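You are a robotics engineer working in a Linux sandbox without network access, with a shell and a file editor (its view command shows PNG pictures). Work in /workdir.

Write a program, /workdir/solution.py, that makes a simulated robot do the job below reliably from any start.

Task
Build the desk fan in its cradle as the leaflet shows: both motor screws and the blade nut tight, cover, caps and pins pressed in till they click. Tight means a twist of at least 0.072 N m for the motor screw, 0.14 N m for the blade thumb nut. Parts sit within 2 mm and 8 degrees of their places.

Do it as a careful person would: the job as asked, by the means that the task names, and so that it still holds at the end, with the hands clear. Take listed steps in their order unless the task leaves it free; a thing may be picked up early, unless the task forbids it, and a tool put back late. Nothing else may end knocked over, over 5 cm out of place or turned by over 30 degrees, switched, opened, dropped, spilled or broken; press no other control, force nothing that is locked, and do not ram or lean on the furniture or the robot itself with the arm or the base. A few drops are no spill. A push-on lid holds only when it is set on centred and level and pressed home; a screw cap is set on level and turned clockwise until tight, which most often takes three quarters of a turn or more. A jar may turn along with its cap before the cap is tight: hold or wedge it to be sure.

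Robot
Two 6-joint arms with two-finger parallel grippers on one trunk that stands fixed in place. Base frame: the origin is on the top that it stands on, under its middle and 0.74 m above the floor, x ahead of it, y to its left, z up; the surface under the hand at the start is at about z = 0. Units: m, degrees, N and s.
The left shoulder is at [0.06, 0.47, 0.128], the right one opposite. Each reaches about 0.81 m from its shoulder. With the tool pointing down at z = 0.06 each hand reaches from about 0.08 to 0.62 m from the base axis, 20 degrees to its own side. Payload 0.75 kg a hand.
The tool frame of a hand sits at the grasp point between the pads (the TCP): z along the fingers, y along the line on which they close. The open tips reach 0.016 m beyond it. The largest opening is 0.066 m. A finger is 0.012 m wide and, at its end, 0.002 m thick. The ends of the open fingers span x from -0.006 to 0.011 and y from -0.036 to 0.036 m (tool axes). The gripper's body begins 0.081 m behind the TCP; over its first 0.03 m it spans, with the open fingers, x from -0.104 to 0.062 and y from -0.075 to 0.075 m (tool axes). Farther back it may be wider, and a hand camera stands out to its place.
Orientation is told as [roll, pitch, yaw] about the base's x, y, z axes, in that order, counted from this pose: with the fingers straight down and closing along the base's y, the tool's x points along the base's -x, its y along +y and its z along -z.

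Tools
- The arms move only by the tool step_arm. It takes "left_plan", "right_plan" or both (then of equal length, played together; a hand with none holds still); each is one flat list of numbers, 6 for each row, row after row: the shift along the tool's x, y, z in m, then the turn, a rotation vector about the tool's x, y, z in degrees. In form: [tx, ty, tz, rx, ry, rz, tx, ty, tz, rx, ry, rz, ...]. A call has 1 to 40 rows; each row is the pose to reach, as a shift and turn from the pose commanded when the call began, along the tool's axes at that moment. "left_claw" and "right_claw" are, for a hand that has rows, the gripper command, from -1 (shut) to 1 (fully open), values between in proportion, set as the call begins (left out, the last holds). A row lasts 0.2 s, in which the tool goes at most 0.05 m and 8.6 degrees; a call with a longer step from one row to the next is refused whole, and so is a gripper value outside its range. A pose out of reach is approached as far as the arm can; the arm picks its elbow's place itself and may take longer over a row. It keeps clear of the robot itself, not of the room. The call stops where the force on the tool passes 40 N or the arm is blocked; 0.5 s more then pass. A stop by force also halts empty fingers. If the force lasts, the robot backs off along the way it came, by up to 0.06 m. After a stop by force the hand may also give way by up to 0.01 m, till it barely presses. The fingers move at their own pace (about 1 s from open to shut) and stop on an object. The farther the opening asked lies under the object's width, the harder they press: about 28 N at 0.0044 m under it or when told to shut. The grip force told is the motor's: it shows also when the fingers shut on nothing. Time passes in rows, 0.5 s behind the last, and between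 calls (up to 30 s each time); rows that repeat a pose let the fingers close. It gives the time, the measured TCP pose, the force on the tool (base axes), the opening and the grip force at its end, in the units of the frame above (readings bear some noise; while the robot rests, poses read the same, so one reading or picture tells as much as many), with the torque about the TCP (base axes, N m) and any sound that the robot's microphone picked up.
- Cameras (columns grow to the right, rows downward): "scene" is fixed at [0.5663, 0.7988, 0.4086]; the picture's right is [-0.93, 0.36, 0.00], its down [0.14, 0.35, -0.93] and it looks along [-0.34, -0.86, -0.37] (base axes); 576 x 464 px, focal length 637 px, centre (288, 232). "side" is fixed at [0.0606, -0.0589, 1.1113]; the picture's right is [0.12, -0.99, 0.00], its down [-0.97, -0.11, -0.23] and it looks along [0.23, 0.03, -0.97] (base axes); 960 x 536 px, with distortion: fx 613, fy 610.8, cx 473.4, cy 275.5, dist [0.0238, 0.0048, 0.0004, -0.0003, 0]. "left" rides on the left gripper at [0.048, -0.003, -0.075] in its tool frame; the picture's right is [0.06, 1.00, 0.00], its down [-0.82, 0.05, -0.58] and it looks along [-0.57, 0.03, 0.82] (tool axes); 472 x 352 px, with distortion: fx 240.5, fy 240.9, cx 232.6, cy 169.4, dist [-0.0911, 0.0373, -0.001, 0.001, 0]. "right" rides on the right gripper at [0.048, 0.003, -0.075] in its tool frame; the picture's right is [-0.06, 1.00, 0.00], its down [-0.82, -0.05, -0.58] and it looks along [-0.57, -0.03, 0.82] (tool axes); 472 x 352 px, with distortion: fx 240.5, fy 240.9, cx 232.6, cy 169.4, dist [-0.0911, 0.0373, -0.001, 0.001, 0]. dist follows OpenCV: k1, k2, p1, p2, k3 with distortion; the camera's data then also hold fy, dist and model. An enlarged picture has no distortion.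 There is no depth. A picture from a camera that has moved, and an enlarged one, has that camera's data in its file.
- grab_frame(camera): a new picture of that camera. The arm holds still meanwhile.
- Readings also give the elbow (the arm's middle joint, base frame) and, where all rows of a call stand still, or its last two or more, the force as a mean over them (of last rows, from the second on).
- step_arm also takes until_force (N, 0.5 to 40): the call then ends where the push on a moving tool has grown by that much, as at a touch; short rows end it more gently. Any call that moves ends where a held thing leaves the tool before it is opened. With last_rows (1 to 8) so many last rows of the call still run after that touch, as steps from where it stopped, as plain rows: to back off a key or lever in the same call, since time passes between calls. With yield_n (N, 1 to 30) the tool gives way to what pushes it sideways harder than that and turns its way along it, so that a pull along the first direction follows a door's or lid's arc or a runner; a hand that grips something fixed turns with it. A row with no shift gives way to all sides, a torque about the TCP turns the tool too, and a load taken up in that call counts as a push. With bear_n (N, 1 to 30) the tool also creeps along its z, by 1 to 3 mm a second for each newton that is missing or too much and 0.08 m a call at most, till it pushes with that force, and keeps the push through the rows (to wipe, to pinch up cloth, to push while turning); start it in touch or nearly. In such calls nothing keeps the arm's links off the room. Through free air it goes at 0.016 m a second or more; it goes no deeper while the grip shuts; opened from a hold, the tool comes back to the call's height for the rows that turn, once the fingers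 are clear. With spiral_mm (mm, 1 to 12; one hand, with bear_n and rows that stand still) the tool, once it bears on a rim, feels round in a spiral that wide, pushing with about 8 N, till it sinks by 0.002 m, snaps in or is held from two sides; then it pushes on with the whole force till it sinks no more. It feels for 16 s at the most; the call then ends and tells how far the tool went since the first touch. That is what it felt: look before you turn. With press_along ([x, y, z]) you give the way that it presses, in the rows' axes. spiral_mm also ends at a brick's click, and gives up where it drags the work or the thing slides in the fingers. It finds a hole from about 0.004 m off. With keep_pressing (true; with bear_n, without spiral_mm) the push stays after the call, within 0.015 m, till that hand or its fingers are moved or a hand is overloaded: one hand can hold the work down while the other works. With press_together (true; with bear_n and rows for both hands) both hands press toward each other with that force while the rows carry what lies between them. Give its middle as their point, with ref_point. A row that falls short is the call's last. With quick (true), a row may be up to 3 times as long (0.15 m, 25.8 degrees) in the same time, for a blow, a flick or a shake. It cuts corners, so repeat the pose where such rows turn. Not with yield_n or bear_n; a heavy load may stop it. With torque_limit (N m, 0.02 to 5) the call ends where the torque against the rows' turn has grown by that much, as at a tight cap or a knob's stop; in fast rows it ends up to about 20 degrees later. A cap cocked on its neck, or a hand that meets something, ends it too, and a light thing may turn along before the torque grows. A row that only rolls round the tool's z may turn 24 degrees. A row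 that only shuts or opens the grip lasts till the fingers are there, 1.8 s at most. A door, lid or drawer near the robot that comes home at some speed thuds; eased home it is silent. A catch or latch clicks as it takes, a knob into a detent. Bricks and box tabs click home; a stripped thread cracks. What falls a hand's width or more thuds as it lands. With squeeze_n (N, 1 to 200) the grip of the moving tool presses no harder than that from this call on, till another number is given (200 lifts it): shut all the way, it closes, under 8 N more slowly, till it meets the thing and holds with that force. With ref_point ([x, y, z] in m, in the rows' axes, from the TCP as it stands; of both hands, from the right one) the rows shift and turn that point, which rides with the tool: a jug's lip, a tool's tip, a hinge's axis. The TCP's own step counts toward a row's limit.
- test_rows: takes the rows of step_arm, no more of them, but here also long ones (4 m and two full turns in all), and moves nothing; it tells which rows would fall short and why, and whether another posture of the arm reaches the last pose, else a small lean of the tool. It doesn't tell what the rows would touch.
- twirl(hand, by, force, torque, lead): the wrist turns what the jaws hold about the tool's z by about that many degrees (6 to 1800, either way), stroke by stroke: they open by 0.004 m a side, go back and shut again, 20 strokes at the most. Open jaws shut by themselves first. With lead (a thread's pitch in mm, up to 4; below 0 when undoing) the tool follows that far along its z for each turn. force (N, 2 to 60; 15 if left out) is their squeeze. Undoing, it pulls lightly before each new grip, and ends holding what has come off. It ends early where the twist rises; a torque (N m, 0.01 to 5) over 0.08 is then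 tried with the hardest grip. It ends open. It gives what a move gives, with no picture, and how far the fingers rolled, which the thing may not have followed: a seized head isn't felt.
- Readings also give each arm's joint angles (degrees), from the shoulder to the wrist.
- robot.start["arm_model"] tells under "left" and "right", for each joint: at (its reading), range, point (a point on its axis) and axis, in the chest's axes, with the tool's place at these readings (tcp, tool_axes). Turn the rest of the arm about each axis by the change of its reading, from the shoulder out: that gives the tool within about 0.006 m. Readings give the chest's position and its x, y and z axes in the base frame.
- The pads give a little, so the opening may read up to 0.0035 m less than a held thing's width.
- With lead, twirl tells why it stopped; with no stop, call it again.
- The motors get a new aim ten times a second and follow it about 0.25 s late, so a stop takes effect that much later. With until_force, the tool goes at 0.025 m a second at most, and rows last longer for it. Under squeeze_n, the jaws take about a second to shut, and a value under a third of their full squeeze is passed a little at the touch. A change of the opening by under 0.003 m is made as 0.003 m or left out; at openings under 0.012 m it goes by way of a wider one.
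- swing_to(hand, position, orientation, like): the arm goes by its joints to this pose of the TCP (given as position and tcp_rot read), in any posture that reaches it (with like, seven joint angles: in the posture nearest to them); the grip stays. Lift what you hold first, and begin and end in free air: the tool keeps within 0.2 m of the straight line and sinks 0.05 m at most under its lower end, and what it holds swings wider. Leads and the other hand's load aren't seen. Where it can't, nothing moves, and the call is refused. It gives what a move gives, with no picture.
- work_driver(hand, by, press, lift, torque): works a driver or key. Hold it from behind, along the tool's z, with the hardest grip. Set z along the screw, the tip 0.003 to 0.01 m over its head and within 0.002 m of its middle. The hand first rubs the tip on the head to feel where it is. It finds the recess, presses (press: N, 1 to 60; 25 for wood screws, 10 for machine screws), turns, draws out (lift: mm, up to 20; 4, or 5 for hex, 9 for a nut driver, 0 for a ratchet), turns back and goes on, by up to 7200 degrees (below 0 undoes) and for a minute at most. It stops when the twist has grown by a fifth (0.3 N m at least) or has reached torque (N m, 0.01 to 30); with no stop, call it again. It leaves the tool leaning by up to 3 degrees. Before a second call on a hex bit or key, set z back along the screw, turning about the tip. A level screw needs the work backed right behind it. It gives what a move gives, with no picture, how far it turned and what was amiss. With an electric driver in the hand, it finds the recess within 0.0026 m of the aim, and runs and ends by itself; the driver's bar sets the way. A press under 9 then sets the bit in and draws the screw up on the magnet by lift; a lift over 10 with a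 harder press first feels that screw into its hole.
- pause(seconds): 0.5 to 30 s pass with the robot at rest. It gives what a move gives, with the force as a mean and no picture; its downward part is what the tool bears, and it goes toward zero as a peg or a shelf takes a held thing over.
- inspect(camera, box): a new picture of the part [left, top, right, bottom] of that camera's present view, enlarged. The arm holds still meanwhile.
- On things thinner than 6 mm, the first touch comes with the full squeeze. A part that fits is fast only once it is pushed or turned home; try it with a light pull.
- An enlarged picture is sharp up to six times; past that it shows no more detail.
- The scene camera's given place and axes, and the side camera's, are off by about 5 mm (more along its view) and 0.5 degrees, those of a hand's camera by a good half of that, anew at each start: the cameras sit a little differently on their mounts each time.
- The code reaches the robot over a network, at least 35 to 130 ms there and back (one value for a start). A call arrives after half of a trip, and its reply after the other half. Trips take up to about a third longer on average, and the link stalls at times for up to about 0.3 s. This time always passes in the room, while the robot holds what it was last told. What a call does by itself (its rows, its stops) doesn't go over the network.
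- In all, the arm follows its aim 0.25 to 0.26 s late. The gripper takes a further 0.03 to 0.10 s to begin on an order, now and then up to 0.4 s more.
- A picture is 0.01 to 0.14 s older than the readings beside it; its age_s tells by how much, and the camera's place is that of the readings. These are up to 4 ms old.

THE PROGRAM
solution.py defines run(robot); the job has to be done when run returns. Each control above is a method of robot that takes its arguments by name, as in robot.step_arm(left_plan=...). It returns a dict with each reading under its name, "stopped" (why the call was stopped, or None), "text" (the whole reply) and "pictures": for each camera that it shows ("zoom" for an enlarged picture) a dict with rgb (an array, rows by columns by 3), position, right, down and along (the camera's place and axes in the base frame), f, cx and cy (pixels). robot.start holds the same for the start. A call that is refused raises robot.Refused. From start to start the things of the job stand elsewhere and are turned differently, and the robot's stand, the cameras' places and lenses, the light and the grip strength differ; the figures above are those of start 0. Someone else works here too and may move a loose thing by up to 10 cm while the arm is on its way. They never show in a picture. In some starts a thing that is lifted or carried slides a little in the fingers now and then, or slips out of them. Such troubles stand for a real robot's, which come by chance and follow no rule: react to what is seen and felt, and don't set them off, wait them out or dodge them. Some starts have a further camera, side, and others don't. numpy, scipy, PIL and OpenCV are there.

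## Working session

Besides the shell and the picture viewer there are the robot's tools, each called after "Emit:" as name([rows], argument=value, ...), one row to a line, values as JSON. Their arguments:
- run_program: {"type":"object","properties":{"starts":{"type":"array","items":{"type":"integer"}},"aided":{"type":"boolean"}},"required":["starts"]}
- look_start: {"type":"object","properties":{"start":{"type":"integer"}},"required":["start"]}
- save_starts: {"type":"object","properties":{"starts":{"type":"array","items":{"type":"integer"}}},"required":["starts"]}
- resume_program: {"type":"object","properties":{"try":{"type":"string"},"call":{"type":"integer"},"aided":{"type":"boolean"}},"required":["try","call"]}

Start 0 reads:
clock: 0.0
left_position: [0.3336, 0.1147, 0.2484]
left_tcp_rot: [0.7, 0.5, -0.2]
left_contact_force: [0.9, -0.4, -0.4]
left_wrist_torque: [0.05, 0.04, 0.03]
left_width: 0.066
left_finger_force: 0.0
left_joint angles: [52.4, 19.7, 0.0, 59.2, 0.0, 102.0, 52.1]
left_elbow: [0.1561, 0.345, 0.3899]
right_position: [0.3161, -0.1572, 0.2163]
right_tcp_rot: [-0.5, 0.5, 0.3]
right_contact_force: [0.0, 0.0, -0.2]
right_wrist_torque: [0.0, -0.02, 0.0]
right_width: 0.066
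right_finger_force: 0.0
right_joint angles: [50.7, 9.2, 0.0, 80.6, 0.1, 91.0, 50.3]
right_elbow: [0.1281, -0.3879, 0.4151]
chest position: [-0.0001, 0.0, 0.128]
chest axes: [[1.0, 0.0004, 0.0], [-0.0004, 1.0, 0.0], [0.0, 0.0, 1.0]]
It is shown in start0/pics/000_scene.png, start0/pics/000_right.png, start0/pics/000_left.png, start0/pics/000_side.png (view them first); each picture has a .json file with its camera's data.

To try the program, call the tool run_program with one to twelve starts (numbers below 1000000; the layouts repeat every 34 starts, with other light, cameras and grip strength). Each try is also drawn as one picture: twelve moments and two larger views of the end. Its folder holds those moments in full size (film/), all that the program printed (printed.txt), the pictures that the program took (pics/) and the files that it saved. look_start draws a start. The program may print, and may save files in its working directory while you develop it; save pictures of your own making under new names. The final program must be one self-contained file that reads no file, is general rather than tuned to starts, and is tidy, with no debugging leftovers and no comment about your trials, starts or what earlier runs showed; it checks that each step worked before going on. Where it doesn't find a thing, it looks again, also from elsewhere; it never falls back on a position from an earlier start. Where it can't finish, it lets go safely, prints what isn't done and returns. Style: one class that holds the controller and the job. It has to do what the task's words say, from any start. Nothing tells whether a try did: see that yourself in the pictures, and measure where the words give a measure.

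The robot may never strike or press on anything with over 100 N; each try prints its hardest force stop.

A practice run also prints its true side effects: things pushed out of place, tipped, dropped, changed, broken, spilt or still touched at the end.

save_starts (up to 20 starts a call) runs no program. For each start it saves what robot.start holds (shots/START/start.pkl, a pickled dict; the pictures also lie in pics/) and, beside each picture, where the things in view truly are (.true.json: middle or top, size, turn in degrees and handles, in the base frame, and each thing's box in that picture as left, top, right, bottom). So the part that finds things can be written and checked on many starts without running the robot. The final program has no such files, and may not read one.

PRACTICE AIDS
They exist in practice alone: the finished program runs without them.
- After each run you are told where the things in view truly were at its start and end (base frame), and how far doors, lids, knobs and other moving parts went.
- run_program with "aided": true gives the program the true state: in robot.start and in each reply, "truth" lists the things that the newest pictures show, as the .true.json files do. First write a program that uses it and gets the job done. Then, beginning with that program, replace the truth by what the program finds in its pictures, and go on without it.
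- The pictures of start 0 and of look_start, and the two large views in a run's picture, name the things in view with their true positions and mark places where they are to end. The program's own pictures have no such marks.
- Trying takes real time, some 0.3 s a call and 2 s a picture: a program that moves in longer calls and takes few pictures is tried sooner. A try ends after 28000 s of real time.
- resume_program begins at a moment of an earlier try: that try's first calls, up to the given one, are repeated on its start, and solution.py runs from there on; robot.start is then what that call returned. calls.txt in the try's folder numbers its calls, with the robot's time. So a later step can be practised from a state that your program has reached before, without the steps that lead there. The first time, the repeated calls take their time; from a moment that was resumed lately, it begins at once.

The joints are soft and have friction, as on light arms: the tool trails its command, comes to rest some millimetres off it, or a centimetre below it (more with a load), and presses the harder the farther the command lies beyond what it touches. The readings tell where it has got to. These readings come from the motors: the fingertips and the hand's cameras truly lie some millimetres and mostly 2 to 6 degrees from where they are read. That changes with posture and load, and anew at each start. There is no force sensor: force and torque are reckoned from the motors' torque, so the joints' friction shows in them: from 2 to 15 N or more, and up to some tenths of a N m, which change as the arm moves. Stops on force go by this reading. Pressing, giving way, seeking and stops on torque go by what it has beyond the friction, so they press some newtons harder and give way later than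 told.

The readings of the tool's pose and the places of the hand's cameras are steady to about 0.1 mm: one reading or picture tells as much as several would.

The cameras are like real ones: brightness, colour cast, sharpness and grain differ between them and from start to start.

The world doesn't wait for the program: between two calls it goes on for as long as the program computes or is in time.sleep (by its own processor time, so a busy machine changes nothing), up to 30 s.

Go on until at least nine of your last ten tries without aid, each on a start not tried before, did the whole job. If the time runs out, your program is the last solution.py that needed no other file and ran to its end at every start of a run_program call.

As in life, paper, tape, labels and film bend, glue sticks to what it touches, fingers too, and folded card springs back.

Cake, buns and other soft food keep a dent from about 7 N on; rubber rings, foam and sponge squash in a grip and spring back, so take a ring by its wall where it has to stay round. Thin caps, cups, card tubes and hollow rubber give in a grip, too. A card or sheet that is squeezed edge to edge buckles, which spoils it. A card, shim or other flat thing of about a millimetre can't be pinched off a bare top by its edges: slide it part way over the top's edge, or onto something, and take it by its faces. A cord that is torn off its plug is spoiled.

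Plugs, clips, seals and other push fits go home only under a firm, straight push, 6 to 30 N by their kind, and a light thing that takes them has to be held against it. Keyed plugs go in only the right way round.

```bash
cd /workdir; ls -laR . | head -50; cat start0/pics/*.json; nproc; free -g; python3 -V
```

```text
.:
total 16
drwxr-xr-x  4 agent agent 4096 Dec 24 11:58 .
drwxr-xr-x 22 root  root  4096 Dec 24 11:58 ..
drwxr-xr-x  2 agent agent 4096 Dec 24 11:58 pics
drwxr-xr-x  3 agent agent 4096 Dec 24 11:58 start0

./pics:
total 8
drwxr-xr-x 2 agent agent 4096 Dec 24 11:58 .
drwxr-xr-x 4 agent agent 4096 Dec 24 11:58 ..

./start0:
total 12
drwxr-xr-x 3 agent agent 4096 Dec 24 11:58 .
drwxr-xr-x 4 agent agent 4096 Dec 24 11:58 ..
drwxr-xr-x 2 agent agent 4096 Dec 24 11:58 pics

./start0/pics:
total 1612
drwxr-xr-x 2 agent agent   4096 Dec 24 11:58 .
drwxr-xr-x 3 agent agent   4096 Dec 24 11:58 ..
-rw-r--r-- 1 agent agent    273 Jan  1  1970 000_left.json
-rw-r--r-- 1 agent agent 248067 Jan  1  1970 000_left.png
-rw-r--r-- 1 agent agent    277 Jan  1  1970 000_right.json
-rw-r--r-- 1 agent agent 235603 Jan  1  1970 000_right.png
-rw-r--r-- 1 agent agent    196 Jan  1  1970 000_scene.json
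-rw-r--r-- 1 agent agent 342185 Jan  1  1970 000_scene.png
-rw-r--r-- 1 agent agent    277 Jan  1  1970 000_side.json
-rw-r--r-- 1 agent agent 790775 Jan  1  1970 000_side.png
{"position": [0.287, 0.1111, 0.3242], "right": [-0.0555, 0.9984, 0.015], "down": [0.8214, 0.0371, 0.5691], "along": [0.5677, 0.0439, -0.8221], "f": 240.5, "cx": 232.6, "cy": 169.4, "fy": 240.9, "dist": [-0.0911, 0.0373, -0.001, 0.001, 0], "model": "radial", "age_s": 0.043}{"position": [0.2694, -0.1533, 0.2916], "right": [0.054, 0.9985, -0.0072], "down": [0.8215, -0.0404, 0.5688], "along": [0.5677, -0.0367, -0.8225], "f": 240.5, "cx": 232.6, "cy": 169.4, "fy": 240.9, "dist": [-0.0911, 0.0373, -0.001, 0.001, 0], "model": "radial", "age_s": 0.034}{"position": [0.5663, 0.7988, 0.4086], "right": [-0.9312, 0.3644, 0.0], "down": [0.1363, 0.3483, -0.9274], "along": [-0.338, -0.8637, -0.374], "f": 637.0, "cx": 288.0, "cy": 232.0, "age_s": 0.068}{"position": [0.0606, -0.0589, 1.1113], "right": [0.1166, -0.9932, 0.0], "down": [-0.9669, -0.1135, -0.2284], "along": [0.2268, 0.0266, -0.9736], "f": 613.0, "cx": 473.4, "cy": 275.5, "fy": 610.8, "dist": [0.0238, 0.0048, 0.0004, -0.0003, 0], "model": "radial", "age_s": 0.035}2
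               total        used        free      shared  buff/cache   available
Mem:               3           0           3           0           0           3
Swap:              0           0           0
Python 3.13.15
```

View /workdir/start0/pics/000_scene.png

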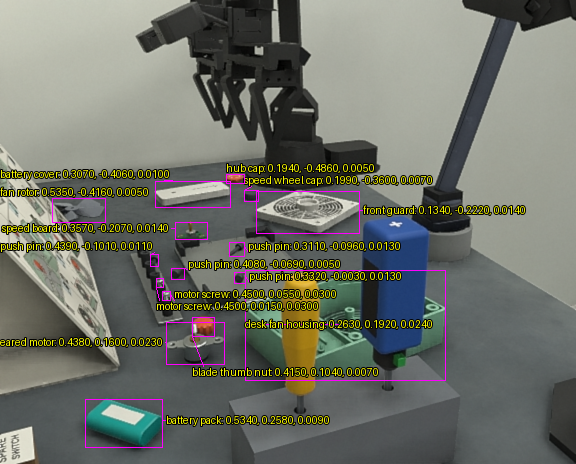

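View /workdir/start0/pics/000_side.png

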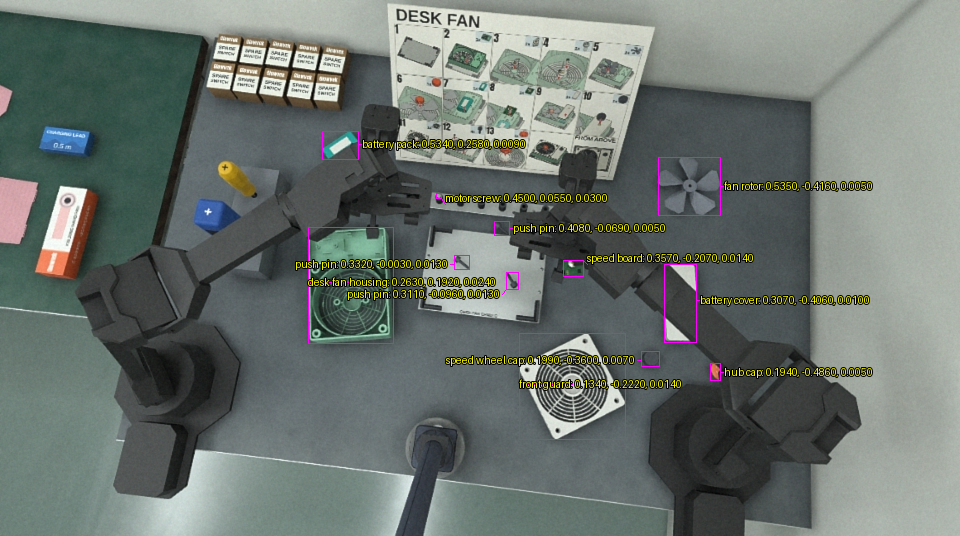

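View /workdir/start0/pics/000_left.png

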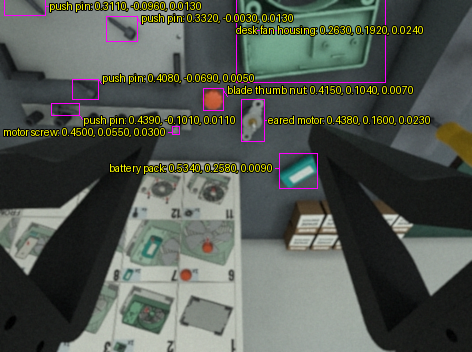

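View /workdir/start0/pics/000_right.png

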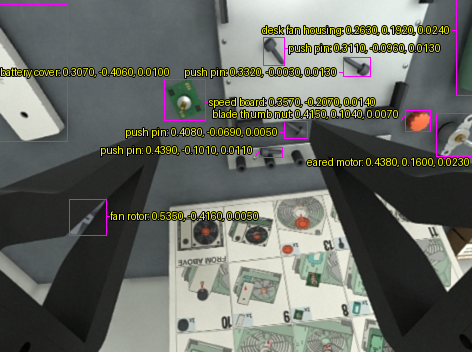

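Emit:
save_starts(starts=[0,1,2,3,4,5,6,7,8,9,10,11,12,13,14,15,16,17,18,19])

```text
shots/0: start.pkl, pics/000_scene.true.json, pics/000_right.true.json, pics/000_left.true.json, pics/000_side.true.json
shots/1: start.pkl, pics/000_scene.true.json, pics/000_right.true.json, pics/000_left.true.json, pics/000_side.true.json
shots/2: start.pkl, pics/000_scene.true.json, pics/000_right.true.json, pics/000_left.true.json, pics/000_side.true.json
shots/3: start.pkl, pics/000_scene.true.json, pics/000_right.true.json, pics/000_left.true.json, pics/000_side.true.json
shots/4: start.pkl, pics/000_scene.true.json, pics/000_right.true.json, pics/000_left.true.json, pics/000_side.true.json
shots/5: start.pkl, pics/000_scene.true.json, pics/000_right.true.json, pics/000_left.true.json, pics/000_side.true.json
shots/6: start.pkl, pics/000_scene.true.json, pics/000_right.true.json, pics/000_left.true.json, pics/000_side.true.json
shots/7: start.pkl, pics/000_scene.true.json, pics/000_right.true.json, pics/000_left.true.json, pics/000_side.true.json
shots/8: start.pkl, pics/000_scene.true.json, pics/000_right.true.json, pics/000_left.true.json, pics/000_side.true.json
shots/9: start.pkl, pics/000_scene.true.json, pics/000_right.true.json, pics/000_left.true.json, pics/000_side.true.json
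shots/10: start.pkl, pics/000_scene.true.json, pics/000_right.true.json, pics/000_left.true.json, pics/000_side.true.json
shots/11: start.pkl, pics/000_scene.true.json, pics/000_right.true.json, pics/000_left.true.json, pics/000_side.true.json
shots/12: start.pkl, pics/000_scene.true.json, pics/000_right.true.json, pics/000_left.true.json, pics/000_side.true.json
shots/13: start.pkl, pics/000_scene.true.json, pics/000_right.true.json, pics/000_left.true.json, pics/000_side.true.json
shots/14: start.pkl, pics/000_scene.true.json, pics/000_right.true.json, pics/000_left.true.json, pics/000_side.true.json
shots/15: start.pkl, pics/000_scene.true.json, pics/000_right.true.json, pics/000_left.true.json, pics/000_side.true.json
shots/16: start.pkl, pics/000_scene.true.json, pics/000_right.true.json, pics/000_left.true.json, pics/000_side.true.json
shots/17: start.pkl, pics/000_scene.true.json, pics/000_right.true.json, pics/000_left.true.json, pics/000_side.true.json
shots/18: start.pkl, pics/000_scene.true.json, pics/000_right.true.json, pics/000_left.true.json, pics/000_side.true.json
shots/19: start.pkl, pics/000_scene.true.json, pics/000_right.true.json, pics/000_left.true.json, pics/000_side.true.json
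```

```bash
cd /workdir; cat > solution.py <<'EOF'
import numpy as np, pickle
from PIL import Image
def run(robot):
    s=robot.start
    print({k:(v if k not in('pictures',) else list(v)) for k,v in s.items()})
    print([m for m in dir(robot) if not m.startswith('_')])
    r=robot.inspect(camera='side', box=[385,0,660,185])
    print(r['text'])
    print({k:(v if k!='rgb' else v.shape) for k,v in r['pictures']['zoom'].items()})
    for b in ([390,20,500,110],[480,25,590,115],[550,35,660,125],[390,90,500,180],[480,95,590,185],[530,100,640,190]):
        robot.inspect(camera='side', box=b)
    for b in ([300,220,400,350],[410,190,560,330],[510,325,635,445],[650,150,730,220],[170,150,290,290]):
        robot.inspect(camera='side', box=b)
EOF
```

```text
(no output)
```

Emit:
run_program(starts=[0], aided=true)

```text
start 0: the program ran to its end; ended at 1 s after 12 calls; force stops 0; side effects: none; picture: runs/002_start0/film.png
truly, at the start (base frame, m): desk fan housing middle [0.263, 0.192, 0.024], turned 101.0 degrees; eared motor middle [0.438, 0.16, 0.023], turned -11.0 degrees; fan rotor middle [0.535, -0.416, 0.005], turned 44.0 degrees; battery pack middle [0.534, 0.258, 0.009], turned 134.0 degrees; speed board middle [0.357, -0.207, 0.014], turned 14.0 degrees; front guard middle [0.134, -0.222, 0.014], turned 123.0 degrees; motor screw middle [0.45, 0.055, 0.03], turned 0.0 degrees; motor screw middle [0.45, 0.015, 0.03], turned 0.0 degrees; push pin middle [0.408, -0.069, 0.005], turned 146.0 degrees; push pin middle [0.311, -0.096, 0.013], turned -54.0 degrees; push pin middle [0.332, -0.003, 0.013], turned 149.0 degrees; push pin middle [0.439, -0.101, 0.011], turned -13.0 degrees; blade thumb nut middle [0.415, 0.104, 0.007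], turned -22.0 degrees; battery cover middle [0.307, -0.406, 0.01], turned 6.0 degrees; speed wheel cap middle [0.199, -0.36, 0.007], turned 158.0 degrees; hub cap middle [0.194, -0.486, 0.005], turned 43.0 degrees
truly, at the end (base frame, m): desk fan housing middle [0.263, 0.192, 0.024], turned 101.0 degrees; eared motor middle [0.438, 0.16, 0.023], turned -11.0 degrees; fan rotor middle [0.535, -0.416, 0.005], turned 44.0 degrees; battery pack middle [0.534, 0.258, 0.009], turned 134.0 degrees; speed board middle [0.357, -0.207, 0.014], turned 14.0 degrees; front guard middle [0.134, -0.222, 0.014], turned 123.0 degrees; motor screw middle [0.45, 0.055, 0.03], turned 0.0 degrees; motor screw middle [0.45, 0.015, 0.03], turned 0.0 degrees; push pin middle [0.408, -0.069, 0.005], turned 146.0 degrees; push pin middle [0.311, -0.096, 0.013], turned -54.0 degrees; push pin middle [0.332, -0.003, 0.013], turned 149.0 degrees; push pin middle [0.439, -0.101, 0.011], turned -13.0 degrees; blade thumb nut middle [0.415, 0.104, 0.007], turned -22.0 degrees; battery cover middle [0.307, -0.406, 0.01], turned 6.0 degrees; speed wheel cap middle [0.199, -0.36, 0.007], turned 158.0 degrees; hub cap middle [0.194, -0.486, 0.005], turned 43.0 degrees
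], 'size': [0.013, 0.013, 0.032], 'yaw': -13.0, 'tilt': 80, 'foot_top_z': [0.002, 0.02]}, {'name': 'blade thumb nut', 'centre': [0.415, 0.104, 0.007], 'size': [0.026, 0.025, 0.014], 'yaw': -22.0, 'tilt': 0, 'foot_top_z': [0.0, 0.014]}, {'name': 'battery cover', 'centre': [0.307, -0.406, 0.01], 'size': [0.14, 0.057, 0.019], 'yaw': 6.0, 'tilt': 0, 'foot_top_z': [0.0, 0.019]}, {'name': 'speed wheel cap', 'centre': [0.199, -0.36, 0.007], 'size': [0.028, 0.026, 0.013], 'yaw': 158.0, 'tilt': 0, 'foot_top_z': [0.0, 0.013]}, {'name': 'hub cap', 'centre': [0.194, -0.486, 0.005], 'size': [0.038, 0.037, 0.011], 'yaw': 43.0, 'tilt': 0, 'foot_top_z': [0.0, 0.011]}], 'pictures': ['scene', 'right', 'left', 'side'], 'arm_model': {'left': {'at': [52.42, 19.7, 0.0, 59.2, -0.01, 102.0, 52.12], 'range': [[-175.0, 175.0], [-104.0, 70.0], [0.0, 0.0], [2.0, 178.0], [-175.0, 175.0], [-105.0, 126.0], [-175.0, 175.0]], 'point': [[0.06, 0.47, -0.048], [0.06, 0.47, 0.0], [0.06, 0.47, 0.0], [0.1559, 0.3454, 0.2624], [0.2756, 0.1899, 0.3009], [0.3354, 0.1121, 0.3201], [0.3344, 0.1134, 0.2154]], 'axis': [[0.0, 0.0, -1.0], [0.7925, 0.6099, 0.0], [0.0, 0.0, 0.0], [0.7925, 0.6099, 0.0], [-0.5985, 0.7776, -0.1925], [0.7924, 0.6099, 0.0002], [0.0095, -0.0126, 0.9999]], 'slides': [False, False, False, False, False, False, False], 'tcp': [0.3336, 0.1146, 0.1204], 'tool_axes': [[-1.0, 0.0043, 0.0087], [0.0044, 0.9999, 0.0125], [-0.0087, 0.0126, -0.9999]]}, 'right': {'at': [50.66, 9.15, 0.0, 80.59, 0.1, 90.98, 50.29], 'range': [[-175.0, 175.0], [-104.0, 70.0], [0.0, 0.0], [2.0, 178.0], [-175.0, 175.0], [-105.0, 126.0], [-175.0, 175.0]], 'point': [[0.06, -0.47, -0.048], [0.06, -0.47, 0.0], [0.06, -0.47, 0.0], [0.1275, -0.3876, 0.2867], [0.2543, -0.233, 0.2876], [0.3177, -0.1556, 0.2881], [0.3167, -0.1565, 0.1834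]], 'axis': [[0.0, 0.0, 1.0], [-0.7734, 0.634, 0.0], [0.0, 0.0, 0.0], [-0.7734, 0.634, 0.0], [0.634, 0.7733, 0.0045], [-0.7734, 0.634, 0.0017], [-0.0093, -0.0086, -0.9999]], 'slides': [False, False, False, False, False, False, False], 'tcp': [0.3159, -0.1574, 0.0884], 'tool_axes': [[-0.9999, -0.0055, 0.0086], [-0.0056, 0.9999, -0.0086], [-0.0085, -0.0086, -0.9999]]}}}
['Refused', 'start']
2.91 times; it has an f, cx and cy of its own
{'position': array([ 0.0606, -0.0589,  1.1113]), 'right': array([ 0.1166, -0.9932,  0.    ]), 'down': array([-0.9669, -0.1135, -0.2284]), 'along': array([ 0.2268,  0.0266, -0.9736]), 'f': 1785.4, 'cx': 337.4, 'cy': 801.5, 'age_s': 0.049, 'rgb': (538, 960, 3)}
```

```bash
cd /workdir; ls -R runs | head -60; cat runs/002_start0/printed.txt; cat runs/002_start0/calls.txt; cat shots/0/pics/000_side.true.json
```

```text
runs:
002_start0

runs/002_start0:
calls.txt
film
film.png
pics
printed.txt
solution.py

runs/002_start0/film:
00_0s.png
01_0s.png
02_0s.png
03_0s.png
04_0s.png
05_0s.png
06_1s.png
07_1s.png
08_1s.png
09_1s.png
10_1s.png
11_1s.png

runs/002_start0/pics:
000_left.json
000_left.png
000_right.json
000_right.png
000_scene.json
000_scene.png
000_side.json
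000_side.png
001_zoom.json
001_zoom.png
002_zoom.json
002_zoom.png
003_zoom.json
003_zoom.png
004_zoom.json
004_zoom.png
005_zoom.json
005_zoom.png
006_zoom.json
006_zoom.png
007_zoom.json
007_zoom.png
008_zoom.json
008_zoom.png
009_zoom.json
009_zoom.png
010_zoom.json
010_zoom.png
011_zoom.json
011_zoom.png
012_zoom.json
012_zoom.png
{'stopped': None, 'text': 'clock: 0.0\nleft_position: [0.3336, 0.1147, 0.2484]\nleft_tcp_rot: [0.7, 0.5, -0.2]\nleft_contact_force: [0.9, -0.4, -0.4]\nleft_wrist_torque: [0.05, 0.04, 0.03]\nleft_width: 0.066\nleft_finger_force: 0.0\nleft_joint angles: [52.4, 19.7, 0.0, 59.2, 0.0, 102.0, 52.1]\nleft_elbow: [0.1561, 0.345, 0.3899]\nright_position: [0.3161, -0.1572, 0.2163]\nright_tcp_rot: [-0.5, 0.5, 0.3]\nright_contact_force: [0.0, 0.0, -0.2]\nright_wrist_torque: [0.0, -0.02, 0.0]\nright_width: 0.066\nright_finger_force: 0.0\nright_joint angles: [50.7, 9.2, 0.0, 80.6, 0.1, 91.0, 50.3]\nright_elbow: [0.1281, -0.3879, 0.4151]\nchest position: [-0.0001, 0.0, 0.128]\nchest axes: [[1.0, 0.0004, 0.0], [-0.0004, 1.0, 0.0], [0.0, 0.0, 1.0]]', 'clock': 0.0, 'left_position': [0.3336, 0.1147, 0.2484], 'left_tcp_rot': [0.7, 0.5, -0.2], 'left_contact_force': [0.9, -0.4, -0.4], 'left_wrist_torque': [0.05, 0.04, 0.03], 'left_width': 0.066, 'left_finger_force': 0.0, 'left_joint angles': [52.4, 19.7, 0.0, 59.2, 0.0, 102.0, 52.1], 'left_elbow': [0.1561, 0.345, 0.3899], 'right_position': [0.3161, -0.1572, 0.2163], 'right_tcp_rot': [-0.5, 0.5, 0.3], 'right_contact_force': [0.0, 0.0, -0.2], 'right_wrist_torque': [0.0, -0.02, 0.0], 'right_width': 0.066, 'right_finger_force': 0.0, 'right_joint angles': [50.7, 9.2, 0.0, 80.6, 0.1, 91.0, 50.3], 'right_elbow': [0.1281, -0.3879, 0.4151], 'chest position': [-0.0001, 0.0, 0.128], 'chest axes': [[1.0, 0.0004, 0.0], [-0.0004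, 1.0, 0.0], [0.0, 0.0, 1.0]], 'truth': [{'name': 'desk fan housing', 'centre': [0.263, 0.192, 0.024], 'size': [0.14, 0.198, 0.047], 'yaw': 101.0, 'tilt': 0, 'foot_top_z': [0.0, 0.047]}, {'name': 'eared motor', 'centre': [0.438, 0.16, 0.023], 'size': [0.066, 0.028, 0.046], 'yaw': -11.0, 'tilt': 0, 'foot_top_z': [0.0, 0.046]}, {'name': 'fan rotor', 'centre': [0.535, -0.416, 0.005], 'size': [0.117, 0.121, 0.01], 'yaw': 44.0, 'tilt': 0, 'foot_top_z': [0.0, 0.01]}, {'name': 'battery pack', 'centre': [0.534, 0.258, 0.009], 'size': [0.066, 0.037, 0.018], 'yaw': 134.0, 'tilt': 0, 'foot_top_z': [0.0, 0.018]}, {'name': 'speed board', 'centre': [0.357, -0.207, 0.014], 'size': [0.044, 0.034, 0.028], 'yaw': 14.0, 'tilt': 0, 'foot_top_z': [0.0, 0.028]}, {'name': 'front guard', 'centre': [0.134, -0.222, 0.014], 'size': [0.14, 0.14, 0.028], 'yaw': 123.0, 'tilt': 0, 'foot_top_z': [0.0, 0.028]}, {'name': 'motor screw', 'centre': [0.45, 0.055, 0.03], 'size': [0.009, 0.009, 0.017], 'yaw': 0.0, 'tilt': 0, 'foot_top_z': [0.021, 0.038]}, {'name': 'motor screw', 'centre': [0.45, 0.015, 0.03], 'size': [0.009, 0.009, 0.017], 'yaw': 0.0, 'tilt': 0, 'foot_top_z': [0.021, 0.038]}, {'name': 'push pin', 'centre': [0.408, -0.069, 0.005], 'size': [0.013, 0.013, 0.032], 'yaw': 146.0, 'tilt': 80, 'foot_top_z': [-0.004, 0.014]}, {'name': 'push pin', 'centre': [0.311, -0.096, 0.013], 'size': [0.013, 0.013, 0.032], 'yaw': -54.0, 'tilt': 80, 'foot_top_z': [0.004, 0.022]}, {'name': 'push pin', 'centre': [0.332, -0.003, 0.013], 'size': [0.013, 0.013, 0.032], 'yaw': 149.0, 'tilt': 80, 'foot_top_z': [0.004, 0.022]}, {'name': 'push pin', 'centre': [0.439, -0.101, 0.011], 'size': [0.013, 0.013, 0.032], 'yaw': -13.0, 'tilt': 80, 'foot_top_z': [0.002, 0.02]}, {'name': 'blade thumb nut', 'centre': [0.415, 0.104, 0.007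], 'size': [0.026, 0.025, 0.014], 'yaw': -22.0, 'tilt': 0, 'foot_top_z': [0.0, 0.014]}, {'name': 'battery cover', 'centre': [0.307, -0.406, 0.01], 'size': [0.14, 0.057, 0.019], 'yaw': 6.0, 'tilt': 0, 'foot_top_z': [0.0, 0.019]}, {'name': 'speed wheel cap', 'centre': [0.199, -0.36, 0.007], 'size': [0.028, 0.026, 0.013], 'yaw': 158.0, 'tilt': 0, 'foot_top_z': [0.0, 0.013]}, {'name': 'hub cap', 'centre': [0.194, -0.486, 0.005], 'size': [0.038, 0.037, 0.011], 'yaw': 43.0, 'tilt': 0, 'foot_top_z': [0.0, 0.011]}], 'pictures': ['scene', 'right', 'left', 'side'], 'arm_model': {'left': {'at': [52.42, 19.7, 0.0, 59.2, -0.01, 102.0, 52.12], 'range': [[-175.0, 175.0], [-104.0, 70.0], [0.0, 0.0], [2.0, 178.0], [-175.0, 175.0], [-105.0, 126.0], [-175.0, 175.0]], 'point': [[0.06, 0.47, -0.048], [0.06, 0.47, 0.0], [0.06, 0.47, 0.0], [0.1559, 0.3454, 0.2624], [0.2756, 0.1899, 0.3009], [0.3354, 0.1121, 0.3201], [0.3344, 0.1134, 0.2154]], 'axis': [[0.0, 0.0, -1.0], [0.7925, 0.6099, 0.0], [0.0, 0.0, 0.0], [0.7925, 0.6099, 0.0], [-0.5985, 0.7776, -0.1925], [0.7924, 0.6099, 0.0002], [0.0095, -0.0126, 0.9999]], 'slides': [False, False, False, False, False, False, False], 'tcp': [0.3336, 0.1146, 0.1204], 'tool_axes': [[-1.0, 0.0043, 0.0087], [0.0044, 0.9999, 0.0125], [-0.0087, 0.0126, -0.9999]]}, 'right': {'at': [50.66, 9.15, 0.0, 80.59, 0.1, 90.98, 50.29], 'range': [[-175.0, 175.0], [-104.0, 70.0], [0.0, 0.0], [2.0, 178.0], [-175.0, 175.0], [-105.0, 126.0], [-175.0, 175.0]], 'point': [[0.06, -0.47, -0.048], [0.06, -0.47, 0.0], [0.06, -0.47, 0.0], [0.1275, -0.3876, 0.2867], [0.2543, -0.233, 0.2876], [0.3177, -0.1556, 0.2881], [0.3167, -0.1565, 0.1834]], 'axis': [[0.0, 0.0, 1.0], [-0.7734, 0.634, 0.0], [0.0, 0.0, 0.0], [-0.7734, 0.634, 0.0], [0.634, 0.7733, 0.0045], [-0.7734, 0.634, 0.0017], [-0.0093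, -0.0086, -0.9999]], 'slides': [False, False, False, False, False, False, False], 'tcp': [0.3159, -0.1574, 0.0884], 'tool_axes': [[-0.9999, -0.0055, 0.0086], [-0.0056, 0.9999, -0.0086], [-0.0085, -0.0086, -0.9999]]}}}
['Refused', 'start']
2.91 times; it has an f, cx and cy of its own
{'position': array([ 0.0606, -0.0589,  1.1113]), 'right': array([ 0.1166, -0.9932,  0.    ]), 'down': array([-0.9669, -0.1135, -0.2284]), 'along': array([ 0.2268,  0.0266, -0.9736]), 'f': 1785.4, 'cx': 337.4, 'cy': 801.5, 'age_s': 0.049, 'rgb': (538, 960, 3)}
1 0.1 s inspect
2 0.2 s inspect
3 0.3 s inspect
4 0.3 s inspect
5 0.5 s inspect
6 0.6 s inspect
7 0.6 s inspect
8 0.7 s inspect
9 0.8 s inspect
10 0.9 s inspect
11 1.0 s inspect
12 1.1 s inspect
{"time_s": 0.0, "things": [{"name": "desk fan housing", "centre": [0.263, 0.192, 0.024], "size": [0.14, 0.198, 0.047], "yaw": 101.0, "tilt": 0, "foot_top_z": [0.0, 0.047], "box": [308, 227, 393, 343]}, {"name": "eared motor", "centre": [0.438, 0.16, 0.023], "size": [0.066, 0.028, 0.046], "yaw": -11.0, "tilt": 0, "foot_top_z": [0.0, 0.046]}, {"name": "fan rotor", "centre": [0.535, -0.416, 0.005], "size": [0.117, 0.121, 0.01], "yaw": 44.0, "tilt": 0, "foot_top_z": [0.0, 0.01], "box": [658, 157, 720, 215]}, {"name": "battery pack", "centre": [0.534, 0.258, 0.009], "size": [0.066, 0.037, 0.018], "yaw": 134.0, "tilt": 0, "foot_top_z": [0.0, 0.018], "box": [322, 131, 358, 159]}, {"name": "speed board", "centre": [0.357, -0.207, 0.014], "size": [0.044, 0.034, 0.028], "yaw": 14.0, "tilt": 0, "foot_top_z": [0.0, 0.028], "box": [563, 260, 583, 276]}, {"name": "front guard", "centre": [0.134, -0.222, 0.014], "size": [0.14, 0.14, 0.028], "yaw": 123.0, "tilt": 0, "foot_top_z": [0.0, 0.028], "box": [519, 333, 625, 439]}, {"name": "motor screw", "centre": [0.45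, 0.055, 0.03], "size": [0.009, 0.009, 0.017], "yaw": 0.0, "tilt": 0, "foot_top_z": [0.021, 0.038], "box": [436, 193, 441, 198]}, {"name": "motor screw", "centre": [0.45, 0.015, 0.03], "size": [0.009, 0.009, 0.017], "yaw": 0.0, "tilt": 0, "foot_top_z": [0.021, 0.038]}, {"name": "push pin", "centre": [0.408, -0.069, 0.005], "size": [0.013, 0.013, 0.032], "yaw": 146.0, "tilt": 80, "foot_top_z": [-0.004, 0.014], "box": [494, 221, 509, 235]}, {"name": "push pin", "centre": [0.311, -0.096, 0.013], "size": [0.013, 0.013, 0.032], "yaw": -54.0, "tilt": 80, "foot_top_z": [0.004, 0.022], "box": [506, 272, 518, 289]}, {"name": "push pin", "centre": [0.332, -0.003, 0.013], "size": [0.013, 0.013, 0.032], "yaw": 149.0, "tilt": 80, "foot_top_z": [0.004, 0.022], "box": [454, 255, 469, 269]}, {"name": "push pin", "centre": [0.439, -0.101, 0.011], "size": [0.013, 0.013, 0.032], "yaw": -13.0, "tilt": 80, "foot_top_z": [0.002, 0.02]}, {"name": "blade thumb nut", "centre": [0.415, 0.104, 0.007], "size": [0.026, 0.025, 0.014], "yaw": -22.0, "tilt": 0, "foot_top_z": [0.0, 0.014]}, {"name": "battery cover", "centre": [0.307, -0.406, 0.01], "size": [0.14, 0.057, 0.019], "yaw": 6.0, "tilt": 0, "foot_top_z": [0.0, 0.019], "box": [664, 264, 696, 342]}, {"name": "speed wheel cap", "centre": [0.199, -0.36, 0.007], "size": [0.028, 0.026, 0.013], "yaw": 158.0, "tilt": 0, "foot_top_z": [0.0, 0.013], "box": [641, 351, 659, 366]}, {"name": "hub cap", "centre": [0.194, -0.486, 0.005], "size": [0.038, 0.037, 0.011], "yaw": 43.0, "tilt": 0, "foot_top_z": [0.0, 0.011], "box": [710, 363, 720, 380]}]}
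```

View /workdir/runs/002_start0/film.png

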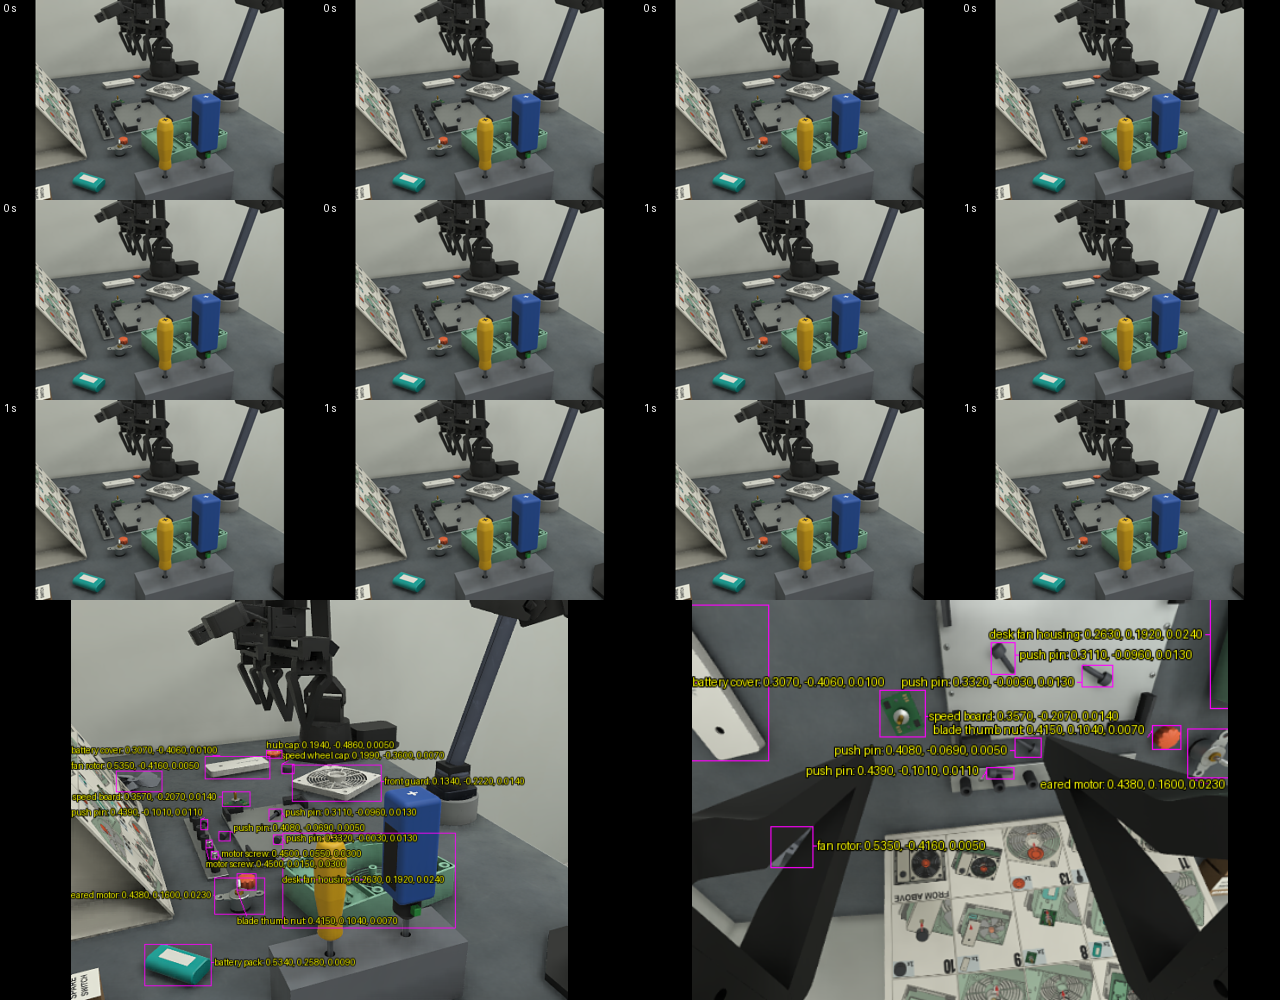

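View /workdir/runs/002_start0/pics/001_zoom.png

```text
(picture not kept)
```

View /workdir/runs/002_start0/pics/002_zoom.png

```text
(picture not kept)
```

View /workdir/runs/002_start0/pics/009_zoom.png

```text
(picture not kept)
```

Emit:
save_starts(starts=[20,21,22,23])

```text
shots/20: start.pkl, pics/000_scene.true.json, pics/000_right.true.json, pics/000_left.true.json, pics/000_side.true.json
shots/21: start.pkl, pics/000_scene.true.json, pics/000_right.true.json, pics/000_left.true.json, pics/000_side.true.json
shots/22: start.pkl, pics/000_scene.true.json, pics/000_right.true.json, pics/000_left.true.json, pics/000_side.true.json
shots/23: start.pkl, pics/000_scene.true.json, pics/000_right.true.json, pics/000_left.true.json, pics/000_side.true.json
```

```bash
cd /workdir; ls shots/1 shots/1/pics; cat > /tmp/a.py <<'EOF'
import json,glob,pickle,os
for s in range(24):
    p=pickle.load(open(f'shots/{s}/start.pkl','rb'))
    th={}
    f=sorted(glob.glob(f'shots/{s}/pics/*.true.json'))
    t=json.load(open(f[0]))['things']
    print('START',s,list(p['pictures']), p['left_position'],p['right_position'],p['chest position'], p['pictures']['scene']['position'])
    print('   ','; '.join(f"{x['name'].split()[-2][:3] if len(x['name'].split())>1 else ''}{x['name'].split()[-1][:5]} {x['centre']} y{x['yaw']:.0f} t{x['tilt']}" for x in t))
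EOF
python3 /tmp/a.py
```

```text
shots/1:
pics
start.pkl

shots/1/pics:
000_left.json
000_left.png
000_left.true.json
000_right.json
000_right.png
000_right.true.json
000_scene.json
000_scene.png
000_scene.true.json
000_side.json
000_side.png
000_side.true.json
START 0 ['scene', 'right', 'left', 'side'] [0.3336, 0.1147, 0.2484] [0.3161, -0.1572, 0.2163] [-0.0001, 0.0, 0.128] [0.5663 0.7988 0.4086]
    fanhousi [0.263, 0.192, 0.024] y101 t0; earmotor [0.438, 0.16, 0.023] y-11 t0; fanrotor [0.535, -0.416, 0.005] y44 t0; batpack [0.534, 0.258, 0.009] y134 t0; speboard [0.357, -0.207, 0.014] y14 t0; froguard [0.134, -0.222, 0.014] y123 t0; motscrew [0.45, 0.055, 0.03] y0 t0; motscrew [0.45, 0.015, 0.03] y0 t0; puspin [0.408, -0.069, 0.005] y146 t80; puspin [0.311, -0.096, 0.013] y-54 t80; puspin [0.332, -0.003, 0.013] y149 t80; puspin [0.439, -0.101, 0.011] y-13 t80; thunut [0.415, 0.104, 0.007] y-22 t0; batcover [0.307, -0.406, 0.01] y6 t0; whecap [0.199, -0.36, 0.007] y158 t0; hubcap [0.194, -0.486, 0.005] y43 t0
START 1 ['scene', 'right', 'left', 'side'] [0.2942, 0.1952, 0.2957] [0.3361, -0.1077, 0.2156] [0.0001, -0.0001, 0.1279] [-0.3826  0.639   0.41  ]Traceback (most recent call last):
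  File "/tmp/a.py", line 8, in <module>
    print('   ','; '.join(f"{x['name'].split()[-2][:3] if len(x['name'].split())>1 else ''}{x['name'].split()[-1][:5]} {x['centre']} y{x['yaw']:.0f} t{x['tilt']}" for x in t))
                ~~~~~~~~~^^^^^^^^^^^^^^^^^^^^^^^^^^^^^^^^^^^^^^^^^^^^^^^^^^^^^^^^^^^^^^^^^^^^^^^^^^^^^^^^^^^^^^^^^^^^^^^^^^^^^^^^^^^^^^^^^^^^^^^^^^^^^^^^^^^^^^^^^^^^^^^^^^^^^
  File "/tmp/a.py", line 8, in <genexpr>
    print('   ','; '.join(f"{x['name'].split()[-2][:3] if len(x['name'].split())>1 else ''}{x['name'].split()[-1][:5]} {x['centre']} y{x['yaw']:.0f} t{x['tilt']}" for x in t))
                                                                                                                                       ~^^^^^^^
KeyError: 'yaw'
```

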